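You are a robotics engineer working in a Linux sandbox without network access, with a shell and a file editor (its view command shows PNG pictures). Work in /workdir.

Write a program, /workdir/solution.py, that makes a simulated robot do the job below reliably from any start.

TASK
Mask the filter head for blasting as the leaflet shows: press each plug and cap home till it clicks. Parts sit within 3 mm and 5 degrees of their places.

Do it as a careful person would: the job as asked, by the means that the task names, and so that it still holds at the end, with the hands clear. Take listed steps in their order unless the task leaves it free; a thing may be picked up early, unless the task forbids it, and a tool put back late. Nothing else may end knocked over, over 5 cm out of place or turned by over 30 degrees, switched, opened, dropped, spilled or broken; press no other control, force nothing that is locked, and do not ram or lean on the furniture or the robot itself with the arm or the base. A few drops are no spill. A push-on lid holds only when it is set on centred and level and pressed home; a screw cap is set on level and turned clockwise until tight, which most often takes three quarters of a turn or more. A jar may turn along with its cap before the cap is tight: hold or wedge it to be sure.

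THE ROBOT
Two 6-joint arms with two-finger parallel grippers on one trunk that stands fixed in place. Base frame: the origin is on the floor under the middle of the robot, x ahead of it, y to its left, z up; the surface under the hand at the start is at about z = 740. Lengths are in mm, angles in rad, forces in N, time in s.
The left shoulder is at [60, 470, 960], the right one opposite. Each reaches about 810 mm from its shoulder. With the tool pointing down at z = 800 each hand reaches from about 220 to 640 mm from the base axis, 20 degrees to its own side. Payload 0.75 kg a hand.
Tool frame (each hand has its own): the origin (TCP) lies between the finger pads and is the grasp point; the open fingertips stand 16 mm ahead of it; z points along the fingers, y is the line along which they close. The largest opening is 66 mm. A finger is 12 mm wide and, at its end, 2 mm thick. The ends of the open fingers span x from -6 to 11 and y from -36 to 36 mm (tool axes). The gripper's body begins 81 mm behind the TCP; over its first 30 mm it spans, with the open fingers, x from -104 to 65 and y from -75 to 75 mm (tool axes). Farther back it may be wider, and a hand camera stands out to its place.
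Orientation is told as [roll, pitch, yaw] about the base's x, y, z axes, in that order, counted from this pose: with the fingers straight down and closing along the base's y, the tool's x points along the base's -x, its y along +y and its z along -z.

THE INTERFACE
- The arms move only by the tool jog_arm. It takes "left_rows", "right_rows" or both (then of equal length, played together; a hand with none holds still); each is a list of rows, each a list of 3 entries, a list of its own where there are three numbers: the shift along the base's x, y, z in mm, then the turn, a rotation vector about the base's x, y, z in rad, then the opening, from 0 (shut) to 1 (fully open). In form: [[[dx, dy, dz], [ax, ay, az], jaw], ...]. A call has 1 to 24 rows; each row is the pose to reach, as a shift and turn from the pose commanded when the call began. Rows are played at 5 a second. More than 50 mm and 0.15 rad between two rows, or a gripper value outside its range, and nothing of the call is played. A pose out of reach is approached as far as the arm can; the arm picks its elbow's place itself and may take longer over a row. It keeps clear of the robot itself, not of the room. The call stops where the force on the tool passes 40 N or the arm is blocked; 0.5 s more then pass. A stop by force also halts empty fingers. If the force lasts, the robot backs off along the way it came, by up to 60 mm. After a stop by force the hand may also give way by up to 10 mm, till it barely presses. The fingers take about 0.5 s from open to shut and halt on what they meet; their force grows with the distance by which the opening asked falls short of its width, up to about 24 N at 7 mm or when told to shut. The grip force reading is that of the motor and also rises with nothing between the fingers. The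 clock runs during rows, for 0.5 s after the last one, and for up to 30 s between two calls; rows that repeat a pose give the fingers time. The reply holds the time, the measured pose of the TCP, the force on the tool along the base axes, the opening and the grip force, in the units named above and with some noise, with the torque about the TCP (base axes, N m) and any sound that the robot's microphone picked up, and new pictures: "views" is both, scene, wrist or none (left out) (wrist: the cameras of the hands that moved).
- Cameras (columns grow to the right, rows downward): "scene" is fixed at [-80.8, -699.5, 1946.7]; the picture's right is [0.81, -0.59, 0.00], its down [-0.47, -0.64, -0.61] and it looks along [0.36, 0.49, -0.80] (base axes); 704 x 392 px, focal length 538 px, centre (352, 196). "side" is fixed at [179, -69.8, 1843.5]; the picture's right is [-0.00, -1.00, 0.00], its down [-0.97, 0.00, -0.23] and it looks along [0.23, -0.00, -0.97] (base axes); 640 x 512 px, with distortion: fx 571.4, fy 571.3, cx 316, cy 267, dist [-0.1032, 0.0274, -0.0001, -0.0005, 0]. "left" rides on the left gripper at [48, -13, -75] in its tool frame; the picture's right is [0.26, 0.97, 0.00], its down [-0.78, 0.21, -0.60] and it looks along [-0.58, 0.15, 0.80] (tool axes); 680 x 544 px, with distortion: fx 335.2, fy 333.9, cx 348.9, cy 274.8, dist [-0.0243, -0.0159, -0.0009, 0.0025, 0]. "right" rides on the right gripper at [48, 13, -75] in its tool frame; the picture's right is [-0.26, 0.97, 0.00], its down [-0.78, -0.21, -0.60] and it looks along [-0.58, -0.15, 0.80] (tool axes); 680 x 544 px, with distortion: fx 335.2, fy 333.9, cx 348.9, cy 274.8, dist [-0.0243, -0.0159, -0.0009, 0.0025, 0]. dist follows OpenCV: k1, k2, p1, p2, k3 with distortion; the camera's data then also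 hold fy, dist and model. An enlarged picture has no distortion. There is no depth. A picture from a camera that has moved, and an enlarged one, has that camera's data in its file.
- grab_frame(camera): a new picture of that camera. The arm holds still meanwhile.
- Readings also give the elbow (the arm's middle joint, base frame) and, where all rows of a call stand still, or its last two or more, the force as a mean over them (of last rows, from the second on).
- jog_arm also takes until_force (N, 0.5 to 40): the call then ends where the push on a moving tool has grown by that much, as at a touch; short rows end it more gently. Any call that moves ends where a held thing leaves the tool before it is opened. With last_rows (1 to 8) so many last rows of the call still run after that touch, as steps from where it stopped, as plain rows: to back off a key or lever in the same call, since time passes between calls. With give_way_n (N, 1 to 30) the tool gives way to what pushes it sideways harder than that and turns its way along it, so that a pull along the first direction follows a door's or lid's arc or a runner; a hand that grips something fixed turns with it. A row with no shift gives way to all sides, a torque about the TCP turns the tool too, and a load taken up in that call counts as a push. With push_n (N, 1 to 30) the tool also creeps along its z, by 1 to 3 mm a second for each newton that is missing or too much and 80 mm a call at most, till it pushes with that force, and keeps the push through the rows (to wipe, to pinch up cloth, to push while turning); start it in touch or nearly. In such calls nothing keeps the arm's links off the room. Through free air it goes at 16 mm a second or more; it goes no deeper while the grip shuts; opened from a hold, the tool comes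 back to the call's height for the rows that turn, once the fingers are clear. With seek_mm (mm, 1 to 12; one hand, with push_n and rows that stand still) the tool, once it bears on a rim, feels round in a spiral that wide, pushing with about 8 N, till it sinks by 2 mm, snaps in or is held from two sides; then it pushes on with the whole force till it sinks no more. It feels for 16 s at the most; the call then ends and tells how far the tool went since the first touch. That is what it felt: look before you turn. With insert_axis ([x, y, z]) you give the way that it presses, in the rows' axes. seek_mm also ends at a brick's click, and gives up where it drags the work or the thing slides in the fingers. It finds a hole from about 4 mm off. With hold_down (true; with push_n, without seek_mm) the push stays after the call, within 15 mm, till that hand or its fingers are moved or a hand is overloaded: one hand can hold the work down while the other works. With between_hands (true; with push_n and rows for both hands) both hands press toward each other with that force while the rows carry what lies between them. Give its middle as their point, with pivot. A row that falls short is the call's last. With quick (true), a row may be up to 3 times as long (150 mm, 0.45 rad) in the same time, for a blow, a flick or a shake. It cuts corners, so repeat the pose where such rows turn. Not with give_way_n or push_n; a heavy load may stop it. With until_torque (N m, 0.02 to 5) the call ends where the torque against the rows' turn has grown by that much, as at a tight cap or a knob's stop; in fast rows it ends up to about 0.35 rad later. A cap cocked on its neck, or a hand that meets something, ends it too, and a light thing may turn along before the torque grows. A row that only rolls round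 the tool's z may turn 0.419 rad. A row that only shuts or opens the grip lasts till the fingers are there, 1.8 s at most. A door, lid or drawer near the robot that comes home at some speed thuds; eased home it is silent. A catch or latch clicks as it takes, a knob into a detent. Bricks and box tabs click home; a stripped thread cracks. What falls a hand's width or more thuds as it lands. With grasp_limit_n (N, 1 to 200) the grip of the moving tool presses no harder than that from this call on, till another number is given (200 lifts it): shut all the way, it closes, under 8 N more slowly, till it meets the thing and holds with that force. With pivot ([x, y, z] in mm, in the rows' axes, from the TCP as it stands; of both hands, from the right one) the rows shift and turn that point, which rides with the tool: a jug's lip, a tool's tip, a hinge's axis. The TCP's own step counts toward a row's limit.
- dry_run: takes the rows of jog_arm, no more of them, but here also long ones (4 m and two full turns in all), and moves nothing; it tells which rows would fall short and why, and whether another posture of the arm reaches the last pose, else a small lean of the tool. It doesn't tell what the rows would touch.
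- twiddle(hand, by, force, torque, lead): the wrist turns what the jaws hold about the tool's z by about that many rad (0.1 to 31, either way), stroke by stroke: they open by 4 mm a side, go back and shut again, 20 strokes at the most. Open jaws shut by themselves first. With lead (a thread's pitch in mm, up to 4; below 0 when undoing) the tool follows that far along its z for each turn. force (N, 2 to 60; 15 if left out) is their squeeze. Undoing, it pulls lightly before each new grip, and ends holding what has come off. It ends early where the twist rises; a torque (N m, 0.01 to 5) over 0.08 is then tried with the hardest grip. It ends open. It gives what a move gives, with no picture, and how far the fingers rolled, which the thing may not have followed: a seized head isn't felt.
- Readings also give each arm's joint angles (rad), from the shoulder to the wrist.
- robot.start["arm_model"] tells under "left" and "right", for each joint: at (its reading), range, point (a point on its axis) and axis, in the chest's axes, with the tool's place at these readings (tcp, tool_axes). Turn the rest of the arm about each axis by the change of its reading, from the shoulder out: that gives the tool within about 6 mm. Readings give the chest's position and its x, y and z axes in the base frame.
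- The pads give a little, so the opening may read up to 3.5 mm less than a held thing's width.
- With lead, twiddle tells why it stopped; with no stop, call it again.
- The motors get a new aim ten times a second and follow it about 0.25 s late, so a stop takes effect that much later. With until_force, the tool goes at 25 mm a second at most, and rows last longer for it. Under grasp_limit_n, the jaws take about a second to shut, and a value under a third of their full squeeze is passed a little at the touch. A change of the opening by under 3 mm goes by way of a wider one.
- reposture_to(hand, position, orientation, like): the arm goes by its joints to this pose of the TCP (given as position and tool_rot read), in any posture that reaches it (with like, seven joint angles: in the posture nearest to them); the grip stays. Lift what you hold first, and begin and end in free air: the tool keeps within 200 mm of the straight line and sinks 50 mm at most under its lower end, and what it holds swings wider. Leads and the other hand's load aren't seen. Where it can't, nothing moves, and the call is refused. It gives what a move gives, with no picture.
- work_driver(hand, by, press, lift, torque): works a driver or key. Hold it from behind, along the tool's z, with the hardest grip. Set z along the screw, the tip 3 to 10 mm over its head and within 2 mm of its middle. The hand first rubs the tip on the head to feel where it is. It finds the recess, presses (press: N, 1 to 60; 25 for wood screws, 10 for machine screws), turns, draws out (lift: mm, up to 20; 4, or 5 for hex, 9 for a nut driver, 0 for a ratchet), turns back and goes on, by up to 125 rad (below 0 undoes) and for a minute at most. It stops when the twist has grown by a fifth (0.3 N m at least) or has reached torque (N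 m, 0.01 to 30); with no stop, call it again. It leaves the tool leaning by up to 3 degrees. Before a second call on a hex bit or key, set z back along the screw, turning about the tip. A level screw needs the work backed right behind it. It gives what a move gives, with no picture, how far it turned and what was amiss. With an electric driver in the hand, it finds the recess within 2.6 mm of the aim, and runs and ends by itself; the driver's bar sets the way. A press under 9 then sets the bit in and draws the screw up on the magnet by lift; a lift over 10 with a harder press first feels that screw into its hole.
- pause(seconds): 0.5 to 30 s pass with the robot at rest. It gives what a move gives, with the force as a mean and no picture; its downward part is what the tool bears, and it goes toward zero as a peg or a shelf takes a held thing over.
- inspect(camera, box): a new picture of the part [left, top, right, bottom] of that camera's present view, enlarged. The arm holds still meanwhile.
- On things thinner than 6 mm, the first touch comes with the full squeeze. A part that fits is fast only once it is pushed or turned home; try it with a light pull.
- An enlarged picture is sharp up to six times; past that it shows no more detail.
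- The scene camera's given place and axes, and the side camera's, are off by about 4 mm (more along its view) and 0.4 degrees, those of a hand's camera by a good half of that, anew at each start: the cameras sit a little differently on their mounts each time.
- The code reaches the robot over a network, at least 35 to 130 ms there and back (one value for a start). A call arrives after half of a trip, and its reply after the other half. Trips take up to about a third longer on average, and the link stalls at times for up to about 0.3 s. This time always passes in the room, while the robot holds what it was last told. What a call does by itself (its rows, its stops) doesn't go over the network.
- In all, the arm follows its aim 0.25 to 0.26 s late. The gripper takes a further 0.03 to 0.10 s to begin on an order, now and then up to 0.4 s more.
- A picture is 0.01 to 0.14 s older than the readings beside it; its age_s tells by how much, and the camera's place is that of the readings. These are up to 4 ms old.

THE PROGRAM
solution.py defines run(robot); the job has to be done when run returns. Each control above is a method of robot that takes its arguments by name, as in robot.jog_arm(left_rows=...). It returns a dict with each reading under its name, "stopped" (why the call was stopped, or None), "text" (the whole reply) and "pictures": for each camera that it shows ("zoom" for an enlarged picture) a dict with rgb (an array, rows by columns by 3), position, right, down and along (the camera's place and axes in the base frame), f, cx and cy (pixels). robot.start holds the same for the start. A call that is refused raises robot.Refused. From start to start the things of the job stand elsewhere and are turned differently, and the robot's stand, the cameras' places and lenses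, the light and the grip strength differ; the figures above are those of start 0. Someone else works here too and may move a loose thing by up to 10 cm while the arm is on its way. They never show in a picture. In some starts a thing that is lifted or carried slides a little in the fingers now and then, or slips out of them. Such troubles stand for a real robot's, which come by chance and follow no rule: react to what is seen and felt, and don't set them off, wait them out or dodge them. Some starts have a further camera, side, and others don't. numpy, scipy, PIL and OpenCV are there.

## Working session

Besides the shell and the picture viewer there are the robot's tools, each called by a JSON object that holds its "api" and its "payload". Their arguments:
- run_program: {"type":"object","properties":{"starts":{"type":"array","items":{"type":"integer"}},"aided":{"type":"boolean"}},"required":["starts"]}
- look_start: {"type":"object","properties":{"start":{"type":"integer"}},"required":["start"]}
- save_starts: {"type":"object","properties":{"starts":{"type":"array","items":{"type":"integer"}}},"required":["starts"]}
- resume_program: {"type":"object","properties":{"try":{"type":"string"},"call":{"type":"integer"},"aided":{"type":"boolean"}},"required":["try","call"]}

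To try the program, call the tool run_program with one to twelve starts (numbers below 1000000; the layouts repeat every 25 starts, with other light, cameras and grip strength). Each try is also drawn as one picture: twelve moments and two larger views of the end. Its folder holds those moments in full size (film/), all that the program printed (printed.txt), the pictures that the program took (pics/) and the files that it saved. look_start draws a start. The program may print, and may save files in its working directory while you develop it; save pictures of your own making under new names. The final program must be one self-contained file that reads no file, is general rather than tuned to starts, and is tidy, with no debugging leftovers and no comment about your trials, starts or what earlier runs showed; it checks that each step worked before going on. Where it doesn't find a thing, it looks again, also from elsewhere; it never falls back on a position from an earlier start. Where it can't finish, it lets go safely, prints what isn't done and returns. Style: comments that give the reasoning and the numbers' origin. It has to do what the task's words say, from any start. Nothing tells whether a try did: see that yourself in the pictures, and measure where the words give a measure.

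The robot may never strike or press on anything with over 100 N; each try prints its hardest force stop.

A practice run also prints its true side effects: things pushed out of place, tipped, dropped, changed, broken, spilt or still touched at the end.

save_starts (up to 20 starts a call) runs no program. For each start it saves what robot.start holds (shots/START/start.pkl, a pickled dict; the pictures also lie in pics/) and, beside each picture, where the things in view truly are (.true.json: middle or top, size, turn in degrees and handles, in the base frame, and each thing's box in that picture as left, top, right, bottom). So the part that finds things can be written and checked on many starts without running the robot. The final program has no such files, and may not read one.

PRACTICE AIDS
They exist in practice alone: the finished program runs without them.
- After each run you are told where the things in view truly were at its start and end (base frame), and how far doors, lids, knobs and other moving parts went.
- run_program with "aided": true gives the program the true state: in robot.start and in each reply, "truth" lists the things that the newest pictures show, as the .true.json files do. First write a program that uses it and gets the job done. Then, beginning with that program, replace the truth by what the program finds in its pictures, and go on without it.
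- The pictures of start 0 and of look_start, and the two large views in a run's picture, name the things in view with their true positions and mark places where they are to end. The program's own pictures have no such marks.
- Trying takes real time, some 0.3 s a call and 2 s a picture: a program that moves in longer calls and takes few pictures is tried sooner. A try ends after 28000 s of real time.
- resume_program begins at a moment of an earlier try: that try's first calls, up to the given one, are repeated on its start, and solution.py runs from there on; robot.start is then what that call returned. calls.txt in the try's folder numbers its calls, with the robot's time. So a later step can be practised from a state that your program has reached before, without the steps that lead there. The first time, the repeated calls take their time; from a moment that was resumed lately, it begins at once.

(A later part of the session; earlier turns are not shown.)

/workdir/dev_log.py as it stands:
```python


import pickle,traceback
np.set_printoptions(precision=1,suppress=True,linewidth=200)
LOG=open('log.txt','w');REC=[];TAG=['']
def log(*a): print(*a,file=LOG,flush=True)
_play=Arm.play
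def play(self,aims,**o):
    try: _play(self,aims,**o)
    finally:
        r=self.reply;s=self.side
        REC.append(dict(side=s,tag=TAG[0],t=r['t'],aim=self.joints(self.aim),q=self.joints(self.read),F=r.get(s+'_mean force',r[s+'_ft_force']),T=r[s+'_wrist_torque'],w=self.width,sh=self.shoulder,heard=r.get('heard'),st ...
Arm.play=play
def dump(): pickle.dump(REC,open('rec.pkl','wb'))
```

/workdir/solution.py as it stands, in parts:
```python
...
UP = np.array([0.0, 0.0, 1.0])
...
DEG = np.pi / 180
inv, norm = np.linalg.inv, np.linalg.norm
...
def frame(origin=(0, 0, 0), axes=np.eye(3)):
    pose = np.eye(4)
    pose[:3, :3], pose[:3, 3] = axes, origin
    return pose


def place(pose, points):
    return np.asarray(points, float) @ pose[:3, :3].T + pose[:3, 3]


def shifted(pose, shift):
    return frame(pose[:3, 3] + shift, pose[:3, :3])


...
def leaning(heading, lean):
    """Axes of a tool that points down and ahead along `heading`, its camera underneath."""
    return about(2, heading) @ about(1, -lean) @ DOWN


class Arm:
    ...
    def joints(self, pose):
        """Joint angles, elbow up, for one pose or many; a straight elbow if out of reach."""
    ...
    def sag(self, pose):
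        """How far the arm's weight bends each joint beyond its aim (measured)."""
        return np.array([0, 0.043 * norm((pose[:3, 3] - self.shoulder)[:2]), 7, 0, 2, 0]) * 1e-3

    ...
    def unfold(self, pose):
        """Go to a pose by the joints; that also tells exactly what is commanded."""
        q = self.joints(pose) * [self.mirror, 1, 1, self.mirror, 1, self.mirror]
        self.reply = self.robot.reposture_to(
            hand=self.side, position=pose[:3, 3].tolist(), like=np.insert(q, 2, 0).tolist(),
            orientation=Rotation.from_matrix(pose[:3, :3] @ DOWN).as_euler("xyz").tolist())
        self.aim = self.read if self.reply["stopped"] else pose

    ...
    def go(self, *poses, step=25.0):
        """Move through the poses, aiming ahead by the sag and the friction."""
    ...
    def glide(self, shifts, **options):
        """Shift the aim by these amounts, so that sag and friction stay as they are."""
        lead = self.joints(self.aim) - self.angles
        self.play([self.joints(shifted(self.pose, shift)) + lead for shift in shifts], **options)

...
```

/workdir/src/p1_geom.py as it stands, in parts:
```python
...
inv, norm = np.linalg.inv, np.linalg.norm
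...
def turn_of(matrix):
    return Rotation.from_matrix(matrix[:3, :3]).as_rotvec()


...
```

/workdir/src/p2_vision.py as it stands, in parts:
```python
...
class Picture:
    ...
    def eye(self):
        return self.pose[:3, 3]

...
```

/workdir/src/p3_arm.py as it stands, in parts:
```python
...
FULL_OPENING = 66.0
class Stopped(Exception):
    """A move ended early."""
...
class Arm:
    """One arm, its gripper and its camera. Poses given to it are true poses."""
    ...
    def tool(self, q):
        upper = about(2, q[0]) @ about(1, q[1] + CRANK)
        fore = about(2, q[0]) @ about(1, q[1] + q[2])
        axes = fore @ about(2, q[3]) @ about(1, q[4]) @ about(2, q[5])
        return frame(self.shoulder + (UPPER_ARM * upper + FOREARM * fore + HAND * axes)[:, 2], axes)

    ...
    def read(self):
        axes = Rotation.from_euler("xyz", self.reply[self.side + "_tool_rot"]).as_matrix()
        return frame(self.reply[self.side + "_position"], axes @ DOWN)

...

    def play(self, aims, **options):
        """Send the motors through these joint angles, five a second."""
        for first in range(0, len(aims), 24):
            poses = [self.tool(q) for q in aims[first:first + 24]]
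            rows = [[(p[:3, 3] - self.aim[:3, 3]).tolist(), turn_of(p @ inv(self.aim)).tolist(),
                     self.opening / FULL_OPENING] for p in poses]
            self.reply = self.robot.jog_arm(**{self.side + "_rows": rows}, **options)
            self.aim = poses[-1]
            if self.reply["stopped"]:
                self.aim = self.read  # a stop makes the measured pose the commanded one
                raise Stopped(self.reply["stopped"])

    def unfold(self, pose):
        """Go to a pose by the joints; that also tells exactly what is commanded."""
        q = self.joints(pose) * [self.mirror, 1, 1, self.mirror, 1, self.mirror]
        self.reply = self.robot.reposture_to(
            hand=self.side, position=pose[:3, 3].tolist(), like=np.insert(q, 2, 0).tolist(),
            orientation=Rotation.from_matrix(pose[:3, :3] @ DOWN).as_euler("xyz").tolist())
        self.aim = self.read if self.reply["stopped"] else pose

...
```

{"api": "run_program", "payload": {"starts": [0,13,17], "aided": true}}

```text
start 0: the program ran to its end; ended at 182 s after 146 calls; force stops 0; side effects: none; picture: runs/013_start0/film.png
truly, at the start (base frame, mm): filter head middle [455.0, -17.0, 761.0], turned 171.0 degrees; yellow spigot cap middle [586.0, -255.0, 750.0], turned 173.0 degrees; blue masking plug middle [548.0, 365.0, 756.0], turned 63.0 degrees; blue masking plug middle [360.0, 178.0, 756.0], turned -175.0 degrees; green masking plug middle [377.0, 285.0, 756.0], turned -27.0 degrees; green masking plug middle [637.0, 336.0, 756.0], turned -76.0 degrees; green masking plug middle [673.0, 257.0, 756.0], turned 12.0 degrees; orange masking plug middle [619.0, -91.0, 756.0], turned -23.0 degrees; orange masking plug middle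 [670.0, 116.0, 756.0], turned 106.0 degrees; red stud cap middle [517.0, -142.0, 752.0], turned 88.0 degrees; red stud cap middle [470.0, -519.0, 752.0], turned 52.0 degrees; red stud cap middle [555.0, -418.0, 752.0], turned -112.0 degrees; red stud cap middle [417.0, -260.0, 752.0], turned -158.0 degrees; plug block middle [536.0, 232.0, 749.0], turned -90.0 degrees
truly, at the end (base frame, mm): filter head middle [455.0, -17.0, 761.0], turned 171.0 degrees; yellow spigot cap middle [586.0, -255.0, 750.0], turned 173.0 degrees; blue masking plug middle [548.0, 365.0, 756.0], turned 63.0 degrees; blue masking plug middle [360.0, 178.0, 756.0], turned -175.0 degrees; green masking plug middle [377.0, 285.0, 756.0], turned -27.0 degrees; green masking plug middle [637.0, 336.0, 756.0], turned -76.0 degrees; green masking plug middle [673.0, 257.0, 756.0], turned 12.0 degrees; orange masking plug middle [619.0, -91.0, 756.0], turned -23.0 degrees; orange masking plug middle [670.0, 116.0, 756.0], turned 106.0 degrees; red stud cap middle [517.0, -142.0, 752.0], turned 88.0 degrees; red stud cap middle [470.0, -519.0, 752.0], turned 52.0 degrees; red stud cap middle [555.0, -418.0, 752.0], turned -112.0 degrees; red stud cap middle [417.0, -260.0, 752.0], turned -158.0 degrees; parts bin middle [830.0, 500.0, 802.0], turned -90.0 degrees; masking tape middle [840.0, -550.0, 752.0], turned -90.0 degrees; plug block middle [536.0, 232.0, 749.0], turned -90.0 degrees

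start 13: the program ran to its end; ended at 184 s after 146 calls; force stops 0; side effects: none; picture: runs/013_start13/film.png
truly, at the start (base frame, mm): filter head middle [402.0, -2.0, 761.0], turned 150.0 degrees; yellow spigot cap middle [483.0, -234.0, 750.0], turned -5.0 degrees; blue masking plug middle [396.0, 455.0, 756.0], turned -90.0 degrees; blue masking plug middle [295.0, 226.0, 756.0], turned -9.0 degrees; green masking plug middle [342.0, 348.0, 756.0], turned -169.0 degrees; green masking plug middle [635.0, 225.0, 756.0], turned 6.0 degrees; green masking plug middle [338.0, 169.0, 756.0], turned 21.0 degrees; orange masking plug middle [621.0, 178.0, 756.0], turned -157.0 degrees; orange masking plug middle [681.0, 192.0, 756.0], turned 51.0 degrees; red stud cap middle [530.0, -402.0, 752.0], turned -75.0 degrees; red stud cap middle [322.0, -270.0, 752.0], turned 120.0 degrees; red stud cap middle [566.0, -307.0, 752.0], turned 105.0 degrees; red stud cap middle [469.0, -468.0, 752.0], turned 25.0 degrees; plug block middle [486.0, 282.0, 749.0], turned -90.0 degrees
truly, at the end (base frame, mm): filter head middle [402.0, -2.0, 761.0], turned 150.0 degrees; yellow spigot cap middle [483.0, -234.0, 750.0], turned -5.0 degrees; blue masking plug middle [396.0, 455.0, 756.0], turned -90.0 degrees; blue masking plug middle [295.0, 226.0, 756.0], turned -9.0 degrees; green masking plug middle [342.0, 348.0, 756.0], turned -169.0 degrees; green masking plug middle [635.0, 225.0, 756.0], turned 6.0 degrees; green masking plug middle [338.0, 169.0, 756.0], turned 21.0 degrees; orange masking plug middle [621.0, 178.0, 756.0], turned -157.0 degrees; orange masking plug middle [681.0, 192.0, 756.0], turned 51.0 degrees; red stud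 cap middle [530.0, -402.0, 752.0], turned -75.0 degrees; red stud cap middle [322.0, -270.0, 752.0], turned 120.0 degrees; red stud cap middle [566.0, -307.0, 752.0], turned 105.0 degrees; red stud cap middle [469.0, -468.0, 752.0], turned 25.0 degrees; parts bin middle [780.0, 550.0, 802.0], turned -90.0 degrees; masking tape middle [790.0, -500.0, 752.0], turned -90.0 degrees; plug block middle [486.0, 282.0, 749.0], turned -90.0 degrees

start 17: the program ran to its end; ended at 182 s after 146 calls; force stops 0; side effects: black bench parts bin is still touched; picture: runs/013_start17/film.png
truly, at the start (base frame, mm): filter head middle [397.0, -32.0, 761.0], turned -56.0 degrees; yellow spigot cap middle [565.0, -225.0, 750.0], turned -126.0 degrees; blue masking plug middle [605.0, 320.0, 756.0], turned -157.0 degrees; blue masking plug middle [604.0, 152.0, 756.0], turned -10.0 degrees; green masking plug middle [566.0, 1.0, 756.0], turned 143.0 degrees; green masking plug middle [279.0, 156.0, 756.0], turned -129.0 degrees; green masking plug middle [376.0, 369.0, 756.0], turned -13.0 degrees; orange masking plug middle [347.0, 223.0, 756.0], turned 76.0 degrees; orange masking plug middle [585.0, 262.0, 756.0], turned -57.0 degrees; red stud cap middle [447.0, -458.0, 752.0], turned -160.0 degrees; red stud cap middle [467.0, -315.0, 752.0], turned -22.0 degrees; red stud cap middle [405.0, -244.0, 752.0], turned -30.0 degrees; red stud cap middle [631.0, -106.0, 752.0], turned -129.0 degrees; plug block middle [486.0, 231.0, 749.0], turned -90.0 degrees
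truly, at the end (base frame, mm): filter head middle [397.0, -32.0, 761.0], turned -56.0 degrees; yellow spigot cap middle [565.0, -225.0, 750.0], turned -126.0 degrees; blue masking plug middle [605.0, 320.0, 756.0], turned -157.0 degrees; blue masking plug middle [604.0, 152.0, 756.0], turned -10.0 degrees; green masking plug middle [566.0, 1.0, 756.0], turned 143.0 degrees; green masking plug middle [279.0, 156.0, 756.0], turned -129.0 degrees; green masking plug middle [376.0, 369.0, 756.0], turned -13.0 degrees; orange masking plug middle [347.0, 223.0, 756.0], turned 76.0 degrees; orange masking plug middle [585.0, 262.0, 756.0], turned -57.0 degrees; red stud cap middle [447.0, -458.0, 752.0], turned -160.0 degrees; red stud cap middle [467.0, -315.0, 752.0], turned -22.0 degrees; red stud cap middle [405.0, -244.0, 752.0], turned -30.0 degrees; red stud cap middle [631.0, -106.0, 752.0], turned -129.0 degrees; parts bin middle [778.0, 500.0, 802.0], turned -90.0 degrees; masking tape middle [790.0, -550.0, 752.0], turned -90.0 degrees; plug block middle [486.0, 231.0, 749.0], turned -90.0 degrees
```

```bash
cd /workdir && cat > ank.py <<'E'
import pickle,glob,sys
exec(''.join(open(f).read() for f in sorted(glob.glob('src/p[123]*.py'))))
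np.set_printoptions(precision=2,suppress=True,linewidth=200)
def jac(a,q):
    T=a.tool(q);return np.column_stack([np.r_[(a.tool(q+d)-T)[:3,3]/1e3,turn_of(a.tool(q+d)@inv(T))]/1e-5 for d in np.eye(6)*1e-5])
def load(fn,s):
    R=[r for r in pickle.load(open(fn,'rb')) if r['side']==s];a=Arm.__new__(Arm)
    if R:a.shoulder=R[0]['sh']
    for r in R: r['tau']=jac(a,r['q']).T@np.r_[r['F'],r['T']]
    return a,R
if __name__=='__main__':
  for fn in sorted(glob.glob('runs/%s*/rec.pkl'%sys.argv[1])):
    for s in('left','right'):
        a,R=load(fn,s)
        for tag in('rand300','rand450','rand600'):
            S=[r for r in R if r['tag']==tag];e=np.array([r['q']-r['aim'] for r in S]);tau=np.array([r['tau'] for r in S])
            c=np.array([np.polyfit(e[:,j],tau[:,j],1) for j in range(6)]);res=(tau-e*c[:,0]-c[:,1]).std(0)
            print(fn[9:-8],s[0],tag[4:],'K',c[:,0].round(),'sag',(-c[:,1]/c[:,0]*1e3).round(1),'res',res,'fr',(np.ptp(e,axis=0)*500).round(1))
E
python3 ank.py 013
```

```text
start0 l 300 K [ 41.  22. 261.  -3. 186.   5.] sag [ 1.   2.6  9.3 -2.3  0.4  1.5] res [0.08 0.32 0.44 0.08 0.63 0.04] fr [7.5 9.4 7.1 6.6 5.5 8. ]
start0 l 450 K [ 63.  89. 174.  -5.  66.   6.] sag [ 1.1 13.3  7.7 -0.1  7.1  3.1] res [0.12 0.59 0.65 0.09 0.54 0.06] fr [ 6.4 12.1 10.3  8.1  5.7 11.9]
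start0 l 600 K [ 51.  69. 223.   2.  97.   5.] sag [-1.9 15.7 11.5 -6.7  4.2  0.2] res [0.16 0.7  0.63 0.08 0.78 0.05] fr [ 4.9 15.5  9.3  5.5  5.8  8. ]
start0 r 300 K [ 46.  41. 190.  15. -21.  12.] sag [ 1.7  6.3  7.6 -4.4 -2.4  0.7] res [0.11 0.64 0.65 0.15 0.83 0.05] fr [ 7.3  8.9 10.9  5.9  7.1  7.1]
start0 r 450 K [ 43.   4. 220.  10.  34.   3.] sag [  -1.8 -150.4   11.3    0.1   -1.2    0.7] res [0.13 0.46 0.5  0.11 0.96 0.06] fr [ 8.7 11.3  9.7  8.6  7.5 10.1]
start0 r 600 K [ 32.  91. 237.   7. 101.   7.] sag [ 2.8 15.3  9.4  1.2  1.4  1.2] res [0.18 0.74 0.86 0.09 0.78 0.06] fr [ 8.5 15.5 10.   7.7  9.4  9.8]
start13 l 300 K [ 48.  15. 223.  -3.  88.   7.] sag [-1.   1.3  9.6 -3.9  1.2  1.1] res [0.07 0.42 0.46 0.12 0.75 0.06] fr [ 6.6 10.   9.2  7.8  5.6 14.2]
start13 l 450 K [ 66. 105. 215.  29.  63.  11.] sag [ 0.3 13.4  8.7 -1.8  5.8  2.1] res [0.16 0.6  0.4  0.07 0.59 0.07] fr [ 5.8 11.7  8.7  6.3  5.6  5.4]
start13 l 600 K [ 38.  78. 235.   0.  18.   6.] sag [ -1.1  17.4  10.8 -33.5  18.2  -2.9] res [0.17 0.77 0.6  0.07 0.9  0.05] fr [ 6.4 15.7  9.2  6.8  6.5  9.8]
start13 r 300 K [ 32.  47. 226.   4. 189.  11.] sag [-1.1  6.1  9.1 -2.8  0.9  0.2] res [0.09 0.61 0.61 0.13 0.78 0.05] fr [ 7.6 10.6  9.   5.9  3.2 10.5]
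start13 r 450 K [ 29.  12. 282.  -5. 103.   6.] sag [ -1.1 -41.6  11.7   1.6  -0.1  -2.3] res [0.15 0.46 0.56 0.1  0.83 0.05] fr [ 7.9 10.9  9.   9.4  8.4 16.2]
start13 r 600 K [ 37.  88. 215.  -5.  65.   4.] sag [ 1.4 17.1 11.4 -7.4 -0.7  4.8] res [0.22 0.73 0.75 0.06 0.85 0.04] fr [ 5.6 14.6  9.9  7.1  6.1  9. ]
start17 l 300 K [ 37.  14. 310.  21. 196.  -0.] sag [   1.1   -8.5    9.4   -1.2    0.  -145.2] res [0.1  0.42 0.67 0.1  0.52 0.09] fr [7.4 8.3 7.4 8.5 6.3 5.8]
start17 l 450 K [ 38.  88. 156.   8.  -0.   5.] sag [  1.7  11.4   9.5  -4.5 352.1   1.8] res [0.11 0.67 0.53 0.1  0.55 0.09] fr [ 5.9 13.  12.1  9.4  6.7  9.4]
start17 l 600 K [ 24.  64. 204.   1.  18.   5.] sag [-0.4 15.9  9.5 -9.9 13.3 -4. ] res [0.16 0.79 0.85 0.07 0.98 0.06] fr [ 5.  16.3 13.2 10.2  8.5 14.1]
start17 r 300 K [ 28.  67. 172.  14.  33.   4.] sag [ 0.3  5.8  8.9 -3.2  2.6 -2.7] res [0.1  0.53 0.71 0.13 0.74 0.08] fr [ 8.5  9.3 11.4  5.7  8.8  7. ]
start17 r 450 K [ 40.  16. 242.   7.  88.   2.] sag [  0.8 -23.6  10.1  -2.1   1.5   3.6] res [0.17 0.43 0.74 0.1  0.84 0.07] fr [ 6.3 10.8 10.   8.5  7.2 10.3]
start17 r 600 K [ 24.  93. 144.   2.  63.   3.] sag [ 6.6 15.8  9.8 15.5 -0.3  8.5] res [0.19 0.67 1.01 0.07 0.71 0.05] fr [ 6.8 15.7 12.6  8.8  9.8 10.3]
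```

```bash
cd /workdir && cat > ank2.py <<'E'
from ank import *
np.set_printoptions(precision=1)
for fn in sorted(glob.glob('runs/013*/rec.pkl'))[:2]:
    for s in('right',):
        a,R=load(fn,s)
        for r_ in(300,450,600):
            S=[r for r in R if r['tag'] in('runup%d'%r_,'down%d'%r_)];p0=a.tool(S[0]['q'])[:3,3]
            for r in S: print(r['tag'],(r['q']-r['aim'])*1e3,a.tool(r['q'])[:3,3]-p0,np.array(r['F']))
E
python3 ank2.py; grep -ho '"name": "parts bin", "centre": [^}]*yaw": [-0-9.]*' shots/*/pics/*.true.json | sort | uniq -c | awk '{print $6,$7,$10,$11,$12,$14}' | tr '\n' ';'
```

```text
runup300 [ 3.2  3.7 17.5  3.2  2.  -2.9] [0. 0. 0.] [-4.4  0.7  0.5]
runup300 [ 3.6  3.2 17.1  0.3  0.9 -0.6] [ 0.4 -0.3  0.3] [-4.9  0.3 -0.5]
runup300 [ 3.6  2.7 17.3  0.3  0.1 -0.6] [ 0.5 -0.3  0.4] [-4.7  0.4  0.1]
runup300 [ 3.2  3.5 16.1  0.4  0.6 -1. ] [ 0.8 -0.4  0.5] [-4.2  0.4 -0.1]
down300 [ 2.1  3.1  9.4  0.7  0.7 -2.4] [ 3.3 -0.7 -1.5] [-3.2 -0.2  1. ]
down300 [ 1.7  3.   2.4  0.9  1.7 -2.9] [ 5.7 -0.8 -3.6] [ 0.3 -0.1  2.9]
down300 [ 1.8  0.7  1.3  0.6  2.1 -1.5] [ 6.2 -0.8 -6.6] [ 1.3 -0.5  4.5]
down300 [ 2.2  1.7  1.9  0.5  0.5 -1.1] [  6.2  -0.7 -11. ] [2.  0.2 3.5]
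down300 [ 1.   1.6  0.3  0.8  2.2 -2.4] [  6.5  -1.  -14.6] [ 1.6 -0.1  3.7]
runup450 [ 5.   6.7 15.7  5.5  8.3 -1. ] [0. 0. 0.] [-6.5  0.1  0.7]
runup450 [ 4.7  6.7 15.5  5.8  6.5 -1.4] [ 0.4 -0.1  0.2] [-6.6  0.7  0.4]
runup450 [ 4.1  7.3 14.7  6.2  6.7 -2.3] [ 0.6 -0.3  0.2] [-6.1  1.3  0.5]
runup450 [ 3.9  7.4 14.   6.4  6.2 -2.7] [ 0.9 -0.4  0.4] [-5.6  0.9  0.6]
down450 [ 4.4  4.8  9.2  5.9  9.7 -1.8] [ 2.1 -0.2 -1.1] [-2.5  0.5  2.3]
down450 [ 3.6  5.5  4.2  6.6  7.  -3.2] [ 4.3 -0.5 -3.5] [-0.8  1.5  2.7]
down450 [ 3.3  3.6  0.7  6.8  9.3 -3.6] [ 5.2 -0.6 -5.7] [1.3 1.3 3.6]
down450 [ 3.   6.1 -0.6  7.   8.1 -4. ] [  5.7  -0.7 -10.3] [1.7 0.8 3.2]
down450 [ 2.7  4.9 -0.7  7.3  9.5 -4.5] [  5.6  -0.8 -13.8] [1.7 0.7 3.7]
runup600 [ 5.   7.9 22.4  5.2  2.4  1.7] [0. 0. 0.] [-9.3  0.1 -0.5]
runup600 [ 4.6  7.7 22.4  5.7  0.5  1. ] [ 0.3 -0.2  0.3] [-9.1  0.7  0.2]
runup600 [ 4.4  8.4 19.7  5.9  2.5  0.6] [ 0.7 -0.3  0.7] [-8.6  0.6  0.7]
runup600 [ 4.   8.1 20.6  6.3 -0.1 -0.1] [ 0.9 -0.5  0.8] [-7.9  0.8  0.6]
down600 [ 5.   4.9 15.4  0.   0.3  6.9] [ 2.5 -0.5  0.7] [-3.2 -0.1  1.5]
down600 [ 4.4  5.8 11.1  0.7  0.7  5.8] [ 3.6 -0.8 -2.2] [-1.8  1.   2.3]
down600 [4.2 8.6 4.4 1.  4.7 5.4] [ 4.7 -0.9 -5.7] [-0.8  1.2  2.3]
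down600 [3.7 5.5 7.2 1.8 1.  2.6] [ 4.7 -1.1 -8.5] [ 2.5 -0.4  3.3]
down600 [ 4.   3.9  8.7 -1.  -0.9  6.9] [  4.7  -1.2 -11.9] [1.4 0.9 3.6]
runup300 [ 2.6  4.8 15.4  5.   2.5  0.2] [0. 0. 0.] [-6.1 -0.7  0.3]
runup300 [ 2.2  4.5 15.2  5.1  1.  -0.2] [ 0.4 -0.1  0.2] [-5.6  0.6 -0.3]
runup300 [ 3.3  4.3 13.8  2.   2.6  3.1] [ 0.6 -0.2  0.6] [-5.2  0.4 -0.3]
runup300 [ 3.3  3.7 13.9  2.   1.1  3.1] [ 0.9 -0.2  0.8] [-5.1  0.6 -0.4]
down300 [3.3 3.6 6.8 2.  1.3 3.1] [ 3.5 -0.2 -1.2] [-1.8  0.6  0.9]
down300 [ 2.2  4.3 -0.2  2.2  2.6  1.7] [ 5.8 -0.5 -3.5] [1.1 0.6 3.6]
down300 [2.5 1.9 0.9 2.1 5.9 2.2] [ 4.9 -0.4 -7.2] [0.1 1.4 2.4]
down300 [2.9 2.2 0.  2.  4.5 2.6] [  5.5  -0.3 -11. ] [ 1.  -0.1  3.5]
down300 [ 2.9 -0.4  0.5  2.   6.7  2.6] [  5.1  -0.3 -14.4] [ 0.5 -0.2  3.6]
runup450 [ 4.3  4.9 18.6  2.3  6.2  6.6] [0. 0. 0.] [-7.4  0.4  0.4]
runup450 [ 4.   5.  18.4  2.5  4.3  6.2] [ 0.4 -0.1  0.2] [-6.8  1.   0.8]
runup450 [ 4.   5.  17.2  2.5  5.5  6.2] [ 0.6 -0.1  0.5] [-6.4  0.8  0.6]
runup450 [ 3.2  4.7 17.4  5.   3.5  3.3] [ 0.9 -0.2  0.7] [-5.9  0.6  0.7]
down450 [ 3.5  4.  11.2  2.7  3.4  5.5] [ 3.1 -0.3 -0.9] [-2.   1.   1.7]
down450 [3.  3.1 8.3 3.1 3.2 4.6] [ 4.2 -0.5 -3.5] [-0.7  0.1  2.6]
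down450 [2.2 3.5 3.8 5.5 2.3 0.1] [ 5.9 -0.6 -6.1] [1.  1.1 3.1]
down450 [ 1.9  3.7  1.6  5.7  4.4 -0.3] [ 6.3 -0.7 -9.6] [1.  0.4 3.5]
down450 [2.7 5.7 0.2 2.9 5.7 2.9] [  6.4  -0.6 -14.2] [1.4 0.9 3.7]
runup600 [ 4.7  8.2 19.1 -0.9  7.4  5.1] [0. 0. 0.] [-10.    1.4   0.7]
runup600 [ 5.3  8.5 18.7 -5.4  5.5  9.4] [ 0.4 -0.1  0.2] [-9.3  0.5  0.5]
runup600 [ 4.9  8.3 18.6 -4.9  5.8  8.7] [ 0.4 -0.3  0.3] [-8.6  0.5  0.8]
runup600 [ 4.7  9.2 16.8 -4.7  6.7  8.3] [ 0.7 -0.4  0.4] [-8.   0.2  0.9]
down600 [ 4.   8.5 10.3 -1.8  7.9  3.6] [ 2.4 -0.5 -0.8] [-4.   0.2  1.4]
down600 [ 4.4  7.9  6.1 -6.1  8.7  7.7] [ 3.5 -0.7 -2.9] [-1.4 -0.8  2.3]
down600 [ 3.6  8.6  2.2 -1.2  7.9  2.8] [ 4.7 -0.7 -5.7] [0.4 1.1 2.4]
down600 [3.1 7.4 1.2 0.5 7.1 0.1] [ 5.2 -0.8 -8.5] [1.3 0.2 3.1]
down600 [3.3 7.2 3.4 0.2 5.1 0.5] [  4.9  -0.7 -13. ] [2.3 1.7 2.5]
```

```bash
cd /workdir && cat > exp_k.py <<'E'
def run(robot):
    L,a=arms=[Arm(robot,s) for s in('left','right')]
    rng=np.random.default_rng(1)
    V={'A':([15,0,0,25,0,30],(20,20,13,7,3,0,0),(1,1,.3,0,0,0,0)),
       'B':([15,10,-20,25,25,30],(20,20,13,7,3,0,0),(1,1,.3,0,0,0,0)),
       'C':([15,10,-20,25,25,30],(20,20,16,12,9,6,4,2,0,0),(1,1,.8,.6,.45,.3,.2,.1,0,0)),
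       'D':([15,0,0,0,0,0],(20,20,16,12,9,6,4,2,0,0),(1,1,.6,.3,0,0,0,0,0,0))}
    for a in arms:
        a.unfold(frame([300,a.shoulder[1],1000],leaning(0,10*DEG)));a.opening=0
        for r,lean in((300,10),(450,25),(600,35)):
            p=frame([60+r,a.shoulder[1],812],leaning(0,lean*DEG));TAG[0]='go';a.go(shifted(p,UP*20))
            for name,(ru,hs,ss) in V.items():
                lead=-a.sag(p)*.3
                for k in range(5):
                    TAG[0]='ilc%s%d'%(name,r)
                    a.play([a.joints(shifted(p,UP*h))+lead+np.array(ru)*1e-3*s for h,s in zip(hs,ss)]);REC[-1]['goal']=p
                    if k<4:lead=lead+(1 if k==0 else .7)*(a.joints(p)-a.angles)
                TAG[0]='down%s%d'%(name,r)
                for k in range(2): a.glide([-2*UP,-4*UP,-6*UP,-6*UP])
            TAG[0]='go';b=shifted(p,UP*(757-812));a.go(shifted(b,UP*12));a.glide([-4*UP*k for k in(1,2,3,4,4)])
            q=a.joints(a.aim);TAG[0]='press%d'%r
            J=np.array([(place(a.tool(a.angles+d),[8.5,0,16])-place(a.pose,[8.5,0,16]))/1e-2 for d in np.eye(6)*1e-5])
            for F in([0,0,5],[0,0,10],[0,0,15],[0,0,20],[0,0,25],[6,0,25],[-6,0,25],[0,5,25],[0,-5,25],[0,0,15],[0,0,5]):
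                try:a.play([q-J@F/np.array([43,265,227,78,37,10.4])]*3)
                except Stopped: print('stop');break
                REC[-1]['Fc']=F
            TAG[0]='go';a.go(shifted(p,UP*20))
    dump()
E
cat src/p[123]*.py dev_log.py exp_k.py > solution.py
cat > ank3.py <<'E'
from ank import *
np.set_printoptions(precision=1)
D=[load(fn,s) for fn in sorted(glob.glob('runs/%s*/rec.pkl'%sys.argv[1])) for s in('left','right')]
for r_ in(300,450,600):
    for n in 'ABCD':
        E=[];dr=[]
        for a,R in D:
            S=[r for r in R if r['tag']=='ilc%s%d'%(n,r_)];E.append([(a.tool(r['q'])-r['goal'])[:3,3] for r in S])
            dr.append([(a.tool(r['q'])-a.tool(S[-1]['q']))[:3,3] for r in R if r['tag']=='down%s%d'%(n,r_)])
        E=np.array(E);dr=np.array(dr)
        print(r_,n,'first',E[:,0].mean(0),E[:,0].std(0),'2nd',np.sqrt((E[:,1]**2).mean(0)),'later',np.sqrt((E[:,2:]**2).mean((0,1))),'drift6',dr[:,0].mean(0),dr[:,0].std(0),'12',dr[:,1].mean(0),dr[:,1].std(0))
a,R=D[1]
for r_ in(300,600):
    S=[r for r in R if r['tag']=='press%d'%r_]
    for r in S: print(r.get('Fc'),np.array(r['F']),(r['q']-r['aim'])*1e3,r['tau'],(a.tool(r['q'])-a.tool(S[0]['q']))[:3,3])
E
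```

```text
(no output)
```

{"api": "run_program", "payload": {"starts": [0,25], "aided": true}}

```text
start 0: the program crashed; ended at 208 s after 118 calls; force stops 1, the hardest at 45 N; side effects: none; picture: runs/014_start0/film.png
truly, at the start (base frame, mm): filter head middle [455.0, -17.0, 761.0], turned 171.0 degrees; yellow spigot cap middle [586.0, -255.0, 750.0], turned 173.0 degrees; blue masking plug middle [548.0, 365.0, 756.0], turned 63.0 degrees; blue masking plug middle [360.0, 178.0, 756.0], turned -175.0 degrees; green masking plug middle [377.0, 285.0, 756.0], turned -27.0 degrees; green masking plug middle [637.0, 336.0, 756.0], turned -76.0 degrees; green masking plug middle [673.0, 257.0, 756.0], turned 12.0 degrees; orange masking plug middle [619.0, -91.0, 756.0], turned -23.0 degrees; orange masking plug middle [670.0, 116.0, 756.0], turned 106.0 degrees; red stud cap middle [517.0, -142.0, 752.0], turned 88.0 degrees; red stud cap middle [470.0, -519.0, 752.0], turned 52.0 degrees; red stud cap middle [555.0, -418.0, 752.0], turned -112.0 degrees; red stud cap middle [417.0, -260.0, 752.0], turned -158.0 degrees; plug block middle [536.0, 232.0, 749.0], turned -90.0 degrees
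truly, at the end (base frame, mm): filter head middle [455.0, -17.0, 761.0], turned 171.0 degrees; yellow spigot cap middle [586.0, -255.0, 750.0], turned 173.0 degrees; blue masking plug middle [548.0, 365.0, 756.0], turned 63.0 degrees; blue masking plug middle [360.0, 178.0, 756.0], turned -175.0 degrees; green masking plug middle [377.0, 285.0, 756.0], turned -27.0 degrees; green masking plug middle [637.0, 336.0, 756.0], turned -76.0 degrees; green masking plug middle [673.0, 257.0, 756.0], turned 12.0 degrees; orange masking plug middle [619.0, -91.0, 756.0], turned -23.0 degrees; orange masking plug middle [670.0, 116.0, 756.0], turned 106.0 degrees; red stud cap middle [517.0, -142.0, 752.0], turned 88.0 degrees; red stud cap middle [470.0, -519.0, 752.0], turned 52.0 degrees; red stud cap middle [555.0, -418.0, 752.0], turned -112.0 degrees; red stud cap middle [417.0, -260.0, 752.0], turned -158.0 degrees; parts bin middle [830.0, 500.0, 802.0], turned -90.0 degrees; plug block middle [536.0, 232.0, 749.0], turned -90.0 degrees
stop
Traceback (most recent call last):
  File "solution.py", line 738, in run
    try:a.play([q-J@F/np.array([43,265,227,78,37,10.4])]*3)
        ~~~~~~^^^^^^^^^^^^^^^^^^^^^^^^^^^^^^^^^^^^^^^^^^^^^
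  File "solution.py", line 709, in play
    try: _play(self,aims,**o)
         ~~~~~^^^^^^^^^^^^^^^
  File "solution.py", line 596, in play
    self.reply = self.robot.jog_arm(**{self.side + "_rows": rows}, **options)
                 ~~~~~~~~~~~~~~~~~~^^^^^^^^^^^^^^^^^^^^^^^^^^^^^^^^^^^^^^^^^^
Refused: row 1 steps farther than a row can; nothing moved

start 25: the program crashed; ended at 225 s after 123 calls; force stops 1, the hardest at 49 N; side effects: none; picture: runs/014_start25/film.png
truly, at the start (base frame, mm): filter head middle [455.0, -17.0, 761.0], turned 171.0 degrees; yellow spigot cap middle [585.0, -256.0, 750.0], turned 173.0 degrees; blue masking plug middle [549.0, 365.0, 756.0], turned 63.0 degrees; blue masking plug middle [361.0, 178.0, 756.0], turned -175.0 degrees; green masking plug middle [378.0, 285.0, 756.0], turned -27.0 degrees; green masking plug middle [638.0, 335.0, 756.0], turned -76.0 degrees; green masking plug middle [674.0, 257.0, 756.0], turned 12.0 degrees; orange masking plug middle [619.0, -91.0, 756.0], turned -23.0 degrees; orange masking plug middle [670.0, 116.0, 756.0], turned 106.0 degrees; red stud cap middle [517.0, -142.0, 752.0], turned 88.0 degrees; red stud cap middle [469.0, -520.0, 752.0], turned 52.0 degrees; red stud cap middle [555.0, -418.0, 752.0], turned -112.0 degrees; red stud cap middle [417.0, -260.0, 752.0], turned -158.0 degrees; plug block middle [536.0, 231.0, 749.0], turned -90.0 degrees
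truly, at the end (base frame, mm): filter head middle [455.0, -17.0, 761.0], turned 171.0 degrees; yellow spigot cap middle [585.0, -256.0, 750.0], turned 173.0 degrees; blue masking plug middle [549.0, 365.0, 756.0], turned 63.0 degrees; blue masking plug middle [361.0, 178.0, 756.0], turned -175.0 degrees; green masking plug middle [378.0, 285.0, 756.0], turned -27.0 degrees; green masking plug middle [638.0, 335.0, 756.0], turned -76.0 degrees; green masking plug middle [674.0, 257.0, 756.0], turned 12.0 degrees; orange masking plug middle [619.0, -91.0, 756.0], turned -23.0 degrees; orange masking plug middle [670.0, 116.0, 756.0], turned 106.0 degrees; red stud cap middle [517.0, -142.0, 752.0], turned 88.0 degrees; red stud cap middle [469.0, -520.0, 752.0], turned 52.0 degrees; red stud cap middle [555.0, -418.0, 752.0], turned -112.0 degrees; red stud cap middle [417.0, -260.0, 752.0], turned -158.0 degrees; parts bin middle [830.0, 500.0, 802.0], turned -90.0 degrees; plug block middle [536.0, 231.0, 749.0], turned -90.0 degrees
stop
Traceback (most recent call last):
  File "solution.py", line 738, in run
    try:a.play([q-J@F/np.array([43,265,227,78,37,10.4])]*3)
        ~~~~~~^^^^^^^^^^^^^^^^^^^^^^^^^^^^^^^^^^^^^^^^^^^^^
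  File "solution.py", line 709, in play
    try: _play(self,aims,**o)
         ~~~~~^^^^^^^^^^^^^^^
  File "solution.py", line 596, in play
    self.reply = self.robot.jog_arm(**{self.side + "_rows": rows}, **options)
                 ~~~~~~~~~~~~~~~~~~^^^^^^^^^^^^^^^^^^^^^^^^^^^^^^^^^^^^^^^^^^
Refused: row 1 steps farther than a row can; nothing moved
```

```bash
cd /workdir && python3 ank3.py 014
```

```text
Traceback (most recent call last):
  File "/workdir/ank3.py", line 11, in <module>
    print(r_,n,'first',E[:,0].mean(0),E[:,0].std(0),'2nd',np.sqrt((E[:,1]**2).mean(0)),'later',np.sqrt((E[:,2:]**2).mean((0,1))),'drift6',dr[:,0].mean(0),dr[:,0].std(0),'12',dr[:,1].mean(0),dr[:,1].std(0))
                       ~^^^^^
IndexError: too many indices for array: array is 1-dimensional, but 2 were indexed
```

```bash
cd /workdir && python3 - <<'E'
s=open('src/p3_arm.py').read()
a=s.index('    def play(');b=s.index('    def unfold(')
s=s[:a]+'''    def play(self, aims, **options):
        """Send the motors through these joint angles, five a second."""
        way, last = [self.aim], self.joints(self.aim)
        for q in aims:
            step = self.tool(q)  # a row may be 50 mm and 0.15 rad long
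            count = int(max(norm((step - way[-1])[:3, 3]) / 45, norm(turn_of(step @ inv(way[-1]))) / 0.13))
            way += [self.tool(part) for part in np.linspace(last, q, count + 2)[1:]]
            last = q
        for first in range(1, len(way), 24):
            poses = way[first:first + 24]
            rows = [[(p - self.aim)[:3, 3].tolist(), turn_of(p @ inv(self.aim)).tolist(),
                     self.opening / FULL_OPENING] for p in poses]
            self.reply = self.robot.jog_arm(**{self.side + "_rows": rows}, **options)
            self.aim = poses[-1]
            if self.reply["stopped"]:
                self.aim = self.read  # a stop makes the measured pose the commanded one
                raise Stopped(self.reply["stopped"])

'''+s[b:]
open('src/p3_arm.py','w').write(s)
s=open('exp_k.py').read()
s=s.replace("[0,0,5],[0,0,10],[0,0,15],[0,0,20],[0,0,25],[6,0,25],[-6,0,25],[0,5,25],[0,-5,25],[0,0,15],[0,0,5]","[0,0,4],[0,0,8],[0,0,12],[0,0,16],[4,0,16],[-4,0,16],[0,3,16],[0,-3,16],[0,0,20],[0,0,24],[0,0,28],[0,0,10]")
s=s.replace("REC[-1]['Fc']=F","REC[-1]['Fc']=F;dump()\n                if norm(REC[-1]['F'])>30: break")
open('exp_k.py','w').write(s)
E
cat src/p[123]*.py dev_log.py exp_k.py > solution.py
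```

```text
(no output)
```

{"api": "run_program", "payload": {"starts": [0,25], "aided": true}}

```text
start 0: the program ran to its end; ended at 431 s after 245 calls; force stops 0; side effects: none; picture: runs/015_start0/film.png
truly, at the start (base frame, mm): filter head middle [455.0, -17.0, 761.0], turned 171.0 degrees; yellow spigot cap middle [586.0, -255.0, 750.0], turned 173.0 degrees; blue masking plug middle [548.0, 365.0, 756.0], turned 63.0 degrees; blue masking plug middle [360.0, 178.0, 756.0], turned -175.0 degrees; green masking plug middle [377.0, 285.0, 756.0], turned -27.0 degrees; green masking plug middle [637.0, 336.0, 756.0], turned -76.0 degrees; green masking plug middle [673.0, 257.0, 756.0], turned 12.0 degrees; orange masking plug middle [619.0, -91.0, 756.0], turned -23.0 degrees; orange masking plug middle [670.0, 116.0, 756.0], turned 106.0 degrees; red stud cap middle [517.0, -142.0, 752.0], turned 88.0 degrees; red stud cap middle [470.0, -519.0, 752.0], turned 52.0 degrees; red stud cap middle [555.0, -418.0, 752.0], turned -112.0 degrees; red stud cap middle [417.0, -260.0, 752.0], turned -158.0 degrees; plug block middle [536.0, 232.0, 749.0], turned -90.0 degrees
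truly, at the end (base frame, mm): filter head middle [455.0, -17.0, 761.0], turned 171.0 degrees; yellow spigot cap middle [586.0, -255.0, 750.0], turned 173.0 degrees; blue masking plug middle [548.0, 365.0, 756.0], turned 63.0 degrees; blue masking plug middle [360.0, 178.0, 756.0], turned -175.0 degrees; green masking plug middle [377.0, 285.0, 756.0], turned -27.0 degrees; green masking plug middle [637.0, 336.0, 756.0], turned -76.0 degrees; green masking plug middle [673.0, 257.0, 756.0], turned 12.0 degrees; orange masking plug middle [619.0, -91.0, 756.0], turned -23.0 degrees; orange masking plug middle [670.0, 116.0, 756.0], turned 106.0 degrees; red stud cap middle [517.0, -142.0, 752.0], turned 88.0 degrees; red stud cap middle [470.0, -519.0, 752.0], turned 52.0 degrees; red stud cap middle [555.0, -418.0, 752.0], turned -112.0 degrees; red stud cap middle [417.0, -260.0, 752.0], turned -158.0 degrees; parts bin middle [830.0, 500.0, 802.0], turned -90.0 degrees; masking tape middle [840.0, -550.0, 752.0], turned -90.0 degrees; plug block middle [536.0, 232.0, 749.0], turned -90.0 degrees

start 25: the program ran to its end; ended at 449 s after 241 calls; force stops 0; side effects: none; picture: runs/015_start25/film.png
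truly, at the start (base frame, mm): filter head middle [455.0, -17.0, 761.0], turned 171.0 degrees; yellow spigot cap middle [585.0, -256.0, 750.0], turned 173.0 degrees; blue masking plug middle [549.0, 365.0, 756.0], turned 63.0 degrees; blue masking plug middle [361.0, 178.0, 756.0], turned -175.0 degrees; green masking plug middle [378.0, 285.0, 756.0], turned -27.0 degrees; green masking plug middle [638.0, 335.0, 756.0], turned -76.0 degrees; green masking plug middle [674.0, 257.0, 756.0], turned 12.0 degrees; orange masking plug middle [619.0, -91.0, 756.0], turned -23.0 degrees; orange masking plug middle [670.0, 116.0, 756.0], turned 106.0 degrees; red stud cap middle [517.0, -142.0, 752.0], turned 88.0 degrees; red stud cap middle [469.0, -520.0, 752.0], turned 52.0 degrees; red stud cap middle [555.0, -418.0, 752.0], turned -112.0 degrees; red stud cap middle [417.0, -260.0, 752.0], turned -158.0 degrees; plug block middle [536.0, 231.0, 749.0], turned -90.0 degrees
truly, at the end (base frame, mm): filter head middle [455.0, -17.0, 761.0], turned 171.0 degrees; yellow spigot cap middle [585.0, -256.0, 750.0], turned 173.0 degrees; blue masking plug middle [549.0, 365.0, 756.0], turned 63.0 degrees; blue masking plug middle [361.0, 178.0, 756.0], turned -175.0 degrees; green masking plug middle [378.0, 285.0, 756.0], turned -27.0 degrees; green masking plug middle [638.0, 335.0, 756.0], turned -76.0 degrees; green masking plug middle [674.0, 257.0, 756.0], turned 12.0 degrees; orange masking plug middle [619.0, -91.0, 756.0], turned -23.0 degrees; orange masking plug middle [670.0, 116.0, 756.0], turned 106.0 degrees; red stud cap middle [517.0, -142.0, 752.0], turned 88.0 degrees; red stud cap middle [469.0, -520.0, 752.0], turned 52.0 degrees; red stud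 cap middle [555.0, -418.0, 752.0], turned -112.0 degrees; red stud cap middle [417.0, -260.0, 752.0], turned -158.0 degrees; parts bin middle [830.0, 500.0, 802.0], turned -90.0 degrees; masking tape middle [840.0, -550.0, 752.0], turned -90.0 degrees; plug block middle [536.0, 231.0, 749.0], turned -90.0 degrees
```

```bash
cd /workdir && python3 ank3.py 015
```

```text
300 A first [0.5 1.6 0.6] [0.4 0.5 0.4] 2nd [0.3 0.9 0.3] later [0.5 0.7 0.7] drift6 [ 0.2 -0.5 -5.4] [0.1 0.5 0.6] 12 [  0.1  -0.6 -11.5] [0.4 0.6 0.6]
300 B first [0.7 1.3 0.4] [1.  0.3 0.1] 2nd [0.6 0.3 0.4] later [0.4 0.6 0.5] drift6 [-0.  -0.3 -6.3] [0.4 0.1 0.3] 12 [  0.3  -0.6 -11.7] [0.3 0.4 0.3]
300 C first [0.5 1.3 0.7] [0.4 0.9 0.7] 2nd [0.4 0.9 0.7] later [0.5 0.7 0.4] drift6 [ 0.  -0.4 -6.3] [0.2 0.2 0.4] 12 [ -0.1  -0.5 -12.1] [0.5 0.2 0.6]
300 D first [-0.7  1.6 -0.1] [1.  0.4 0.7] 2nd [1.2 0.9 0.5] later [0.6 0.5 0.5] drift6 [ 0.  -0.2 -5.8] [0.2 0.1 0.5] 12 [  0.4  -0.1 -11.7] [0.2 0.1 0.1]
450 A first [-0.9  1.6  0. ] [0.9 0.6 0.4] 2nd [1.  0.8 1. ] later [1.  0.5 0.9] drift6 [ 0.7 -0.3 -5.4] [0.6 0.2 1.1] 12 [  1.2  -0.4 -11.1] [0.5 0.3 0.5]
450 B first [-0.2  2.1  0.3] [0.3 0.2 0.4] 2nd [0.3 0.8 0.5] later [0.5 0.4 0.5] drift6 [ 0.3 -0.4 -5.5] [0.3 0.1 0.8] 12 [  0.3  -0.4 -11.5] [0.2 0.4 0.6]
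450 C first [-0.2  2.  -0.1] [0.3 0.5 0.5] 2nd [0.5 0.5 0.4] later [0.3 0.4 0.6] drift6 [-0.  -0.4 -6. ] [0.3 0.3 0.6] 12 [ -0.1  -0.7 -12.1] [0.2 0.3 0.8]
450 D first [-2.9  1.7 -1.1] [0.6 0.3 0.3] 2nd [1.5 0.8 1.7] later [1.2 0.4 1.3] drift6 [ 0.6 -0.2 -5.4] [0.3 0.2 0.7] 12 [  0.9  -0.4 -11.6] [0.6 0.3 0.6]
600 A first [-1.   2.8 -0.7] [0.5 0.7 0.1] 2nd [1.2 0.6 1.2] later [1.2 0.6 1.4] drift6 [ 0.1 -0.1 -5.7] [0.1 0.1 0.4] 12 [  0.3  -0.3 -11.6] [0.2 0.1 0.3]
600 B first [-1.6  2.8 -2. ] [1.1 0.9 1.1] 2nd [0.9 0.9 1.9] later [0.6 0.6 0.8] drift6 [-0.  -0.  -6.3] [0.1 0.1 0.3] 12 [ -0.2  -0.2 -12.6] [0.3 0.1 0.5]
600 C first [-1.1  3.3 -1.7] [0.5 0.8 0.7] 2nd [0.6 0.5 1.2] later [0.4 0.7 1.1] drift6 [-0.4 -0.3 -6.2] [0.2 0.2 0.5] 12 [ -0.6  -0.4 -12.4] [0.4 0.1 0.9]
600 D first [-1.9  2.9 -1.6] [0.8 0.7 1.2] 2nd [0.9 0.7 1.8] later [0.9 0.6 1.3] drift6 [ 0.4 -0.3 -5.7] [0.4 0.3 0.6] 12 [  0.6  -0.4 -10.9] [0.5 0.2 0.9]
[0, 0, 4] [-6.   0.3 25. ] [ -1.7 -17.1  -0.4   2.4   6.1  -1.7] [ 0.1 -6.2 -0.9 -0.   0.4 -0. ] [0. 0. 0.]
[0, 0, 8] [-4.7 -0.6 28.9] [ -2.4 -21.6  -3.1   7.4   2.8  -7.4] [-0.2 -7.4 -1.9 -0.1  0.3 -0. ] [-0.  0. -0.]
[0, 0, 12] [-4.  -0.2 29.8] [ -2.4 -26.   -5.7   7.4  -0.5  -7.4] [-0.1 -8.  -2.6 -0.  -0.1  0. ] [-0.  0. -0.]
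[0, 0, 4] [-9.2  0.1 10.3] [  1.1  -5.4   9.4 -11.9  -3.   15.1] [ 0.  -4.3 -0.2  0.   0.3  0. ] [0. 0. 0.]
[0, 0, 8] [-7.1 -0.1 13.4] [  1.2 -13.9   1.2 -12.4 -12.1  11.5] [-0.  -6.7 -2.   0.  -0.4  0. ] [ 0.1  0.  -0. ]
[0, 0, 12] [-1.7  0.2 14.7] [  0.1 -22.7  -6.6  -0.6 -21.4   3.3] [ 0.1 -8.6 -4.5  0.  -1.5  0. ] [ 0.1 -0.1 -0. ]
[0, 0, 16] [ 2.   0.1 17. ] [ -0.5 -30.8 -17.8   4.2 -24.   -0.2] [  0.1 -10.6  -6.5   0.   -2.2   0. ] [ 0.1 -0.2 -0. ]
[4, 0, 16] [ 5.7  0.1 15.4] [  0.2 -34.5 -25.6  -1.9 -40.1   7.9] [  0.  -11.   -7.9  -0.   -3.3  -0. ] [-0.  -0.1  0.2]
[-4, 0, 16] [-4.8  0.6 19.6] [ -1.1 -26.6 -12.6  11.1  -2.7 -12.3] [  0.3 -10.6  -4.7   0.   -1.3  -0. ] [ 0.2 -0.2 -0.2]
[0, 3, 16] [ 1.7  5.  19.9] [ 41.2 -30.2 -18.7   8.2 -22.6  -3. ] [  3.  -12.2  -7.2   0.4  -2.4   0.1] [ 0.1 -0.3 -0.2]
[0, -3, 16] [-2.1 -5.  19.2] [-42.  -29.8 -21.   -1.5 -18.8  -3.8] [ -3.  -11.4  -6.1  -0.3  -2.1  -0. ] [ 0.2 -0.1 -0.1]
[0, 0, 20] [ 3.4 -0.2 20. ] [  1.  -39.4 -26.4 -11.2 -31.6  10.2] [ -0.1 -13.   -8.3   0.   -3.1   0. ] [ 0.1 -0.1 -0. ]
[0, 0, 24] [ 6.8  0.4 21.4] [ -1.4 -48.7 -31.9  15.2 -44.6 -14.9] [  0.2 -14.8 -10.3   0.   -4.1   0. ] [-0.  -0.2 -0. ]
[0, 0, 28] [ 6.8 -0.1 23.9] [ -0.5 -57.6 -38.7   4.2 -55.6  -0.1] [ -0.1 -16.4 -11.2  -0.   -4.5  -0. ] [-0.  -0.2  0. ]
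[0, 0, 10] [-1.4 -0.1 15.7] [ -0.1 -16.3 -11.1  -0.8  -1.4   5. ] [-0.1 -9.  -4.7  0.  -1.4  0. ] [ 0.2 -0.2 -0.1]
```

```bash
cd /workdir && cat > ank4.py <<'E'
from ank import *
np.set_printoptions(precision=1)
for fn in sorted(glob.glob('runs/%s*/rec.pkl'%sys.argv[1])):
  for s in('left','right'):
    a,R=load(fn,s)
    for r_ in(300,450,600):
        S=[r for r in R if r['tag']=='press%d'%r_ and 'Fc' in r]
        Z=[r for r in S if r['Fc'][0]==r['Fc'][1]==0 and r['Fc'][2]!=10]
        if len(Z)<3:continue
        e=np.array([r['q']-r['aim'] for r in Z]);tau=np.array([r['tau'] for r in Z])
        c=np.array([np.polyfit(e[:,j],tau[:,j],1) for j in(1,2,4)])
        Y=[r for r in S if r['Fc'][1]]
        k1=(Y[0]['tau'][0]-Y[1]['tau'][0])/((Y[0]['q']-Y[0]['aim'])[0]-(Y[1]['q']-Y[1]['aim'])[0]) if len(Y)==2 else 0
        print(fn[9:-8],s[0],r_,len(Z),'K',c[:,0].round(),round(k1),'F',np.array(Z[0]['F']),np.array(Z[-1]['F']),'T',np.array(Z[-1]['T'])*10,'tipz %.1f'%place(a.tool(Z[0]['q']),[8.5,0,16])[2])
E
python3 ank4.py 015
```

```text
start0 l 450 7 K [230. 227.  87.] 61 F [-6.   0.1 17.7] [ 2.6 -0.9 30.6] T [ 0.2 -3.4  0.3] tipz 739.7
start0 l 600 7 K [242. 212.  89.] 71 F [-7.1 -0.7 10.7] [ 6.8 -1.3 24.9] T [ 0.3 -7.2 -0.7] tipz 740.0
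start0 r 300 3 K [204. 317.  82.] 0 F [-6.   0.3 25. ] [-4.  -0.2 29.8] T [-0.2  1.7 -0.1] tipz 739.6
start0 r 450 7 K [241. 215.  94.] 68 F [-2.6 -0.3 12.5] [ 4.5 -0.5 26.8] T [ 0.1 -5.3 -0.2] tipz 739.6
start0 r 600 7 K [234. 232.  97.] 72 F [-9.2  0.1 10.3] [ 6.8 -0.1 23.9] T [-0.2 -6.6  0.1] tipz 739.4
start25 l 300 4 K [168. 159.  29.] 0 F [-4.9 -0.3 24. ] [-3.5 -0.7 31.7] T [0.7 3.1 0.2] tipz 739.7
start25 l 450 4 K [232. 200.  72.] 0 F [-10.7   0.8  17.9] [-8.2  0.4 26.1] T [-0.1 -0.4 -0.8] tipz 739.8
start25 l 600 7 K [250. 222.  88.] 73 F [-3.9 -0.1  8.9] [ 8.2  0.1 24.3] T [ 0.3 -6.9 -0.4] tipz 740.2
start25 r 450 7 K [216. 230.  69.] 67 F [-6.  -0.4 15.8] [ 2.4 -0.6 29.4] T [ 0.  -4.4  0.2] tipz 739.5
start25 r 600 7 K [229. 230.  92.] 74 F [-11.2  -0.2  12.3] [ 4.4 -0.6 25.3] T [ 0.  -7.4  0.3] tipz 739.4
```

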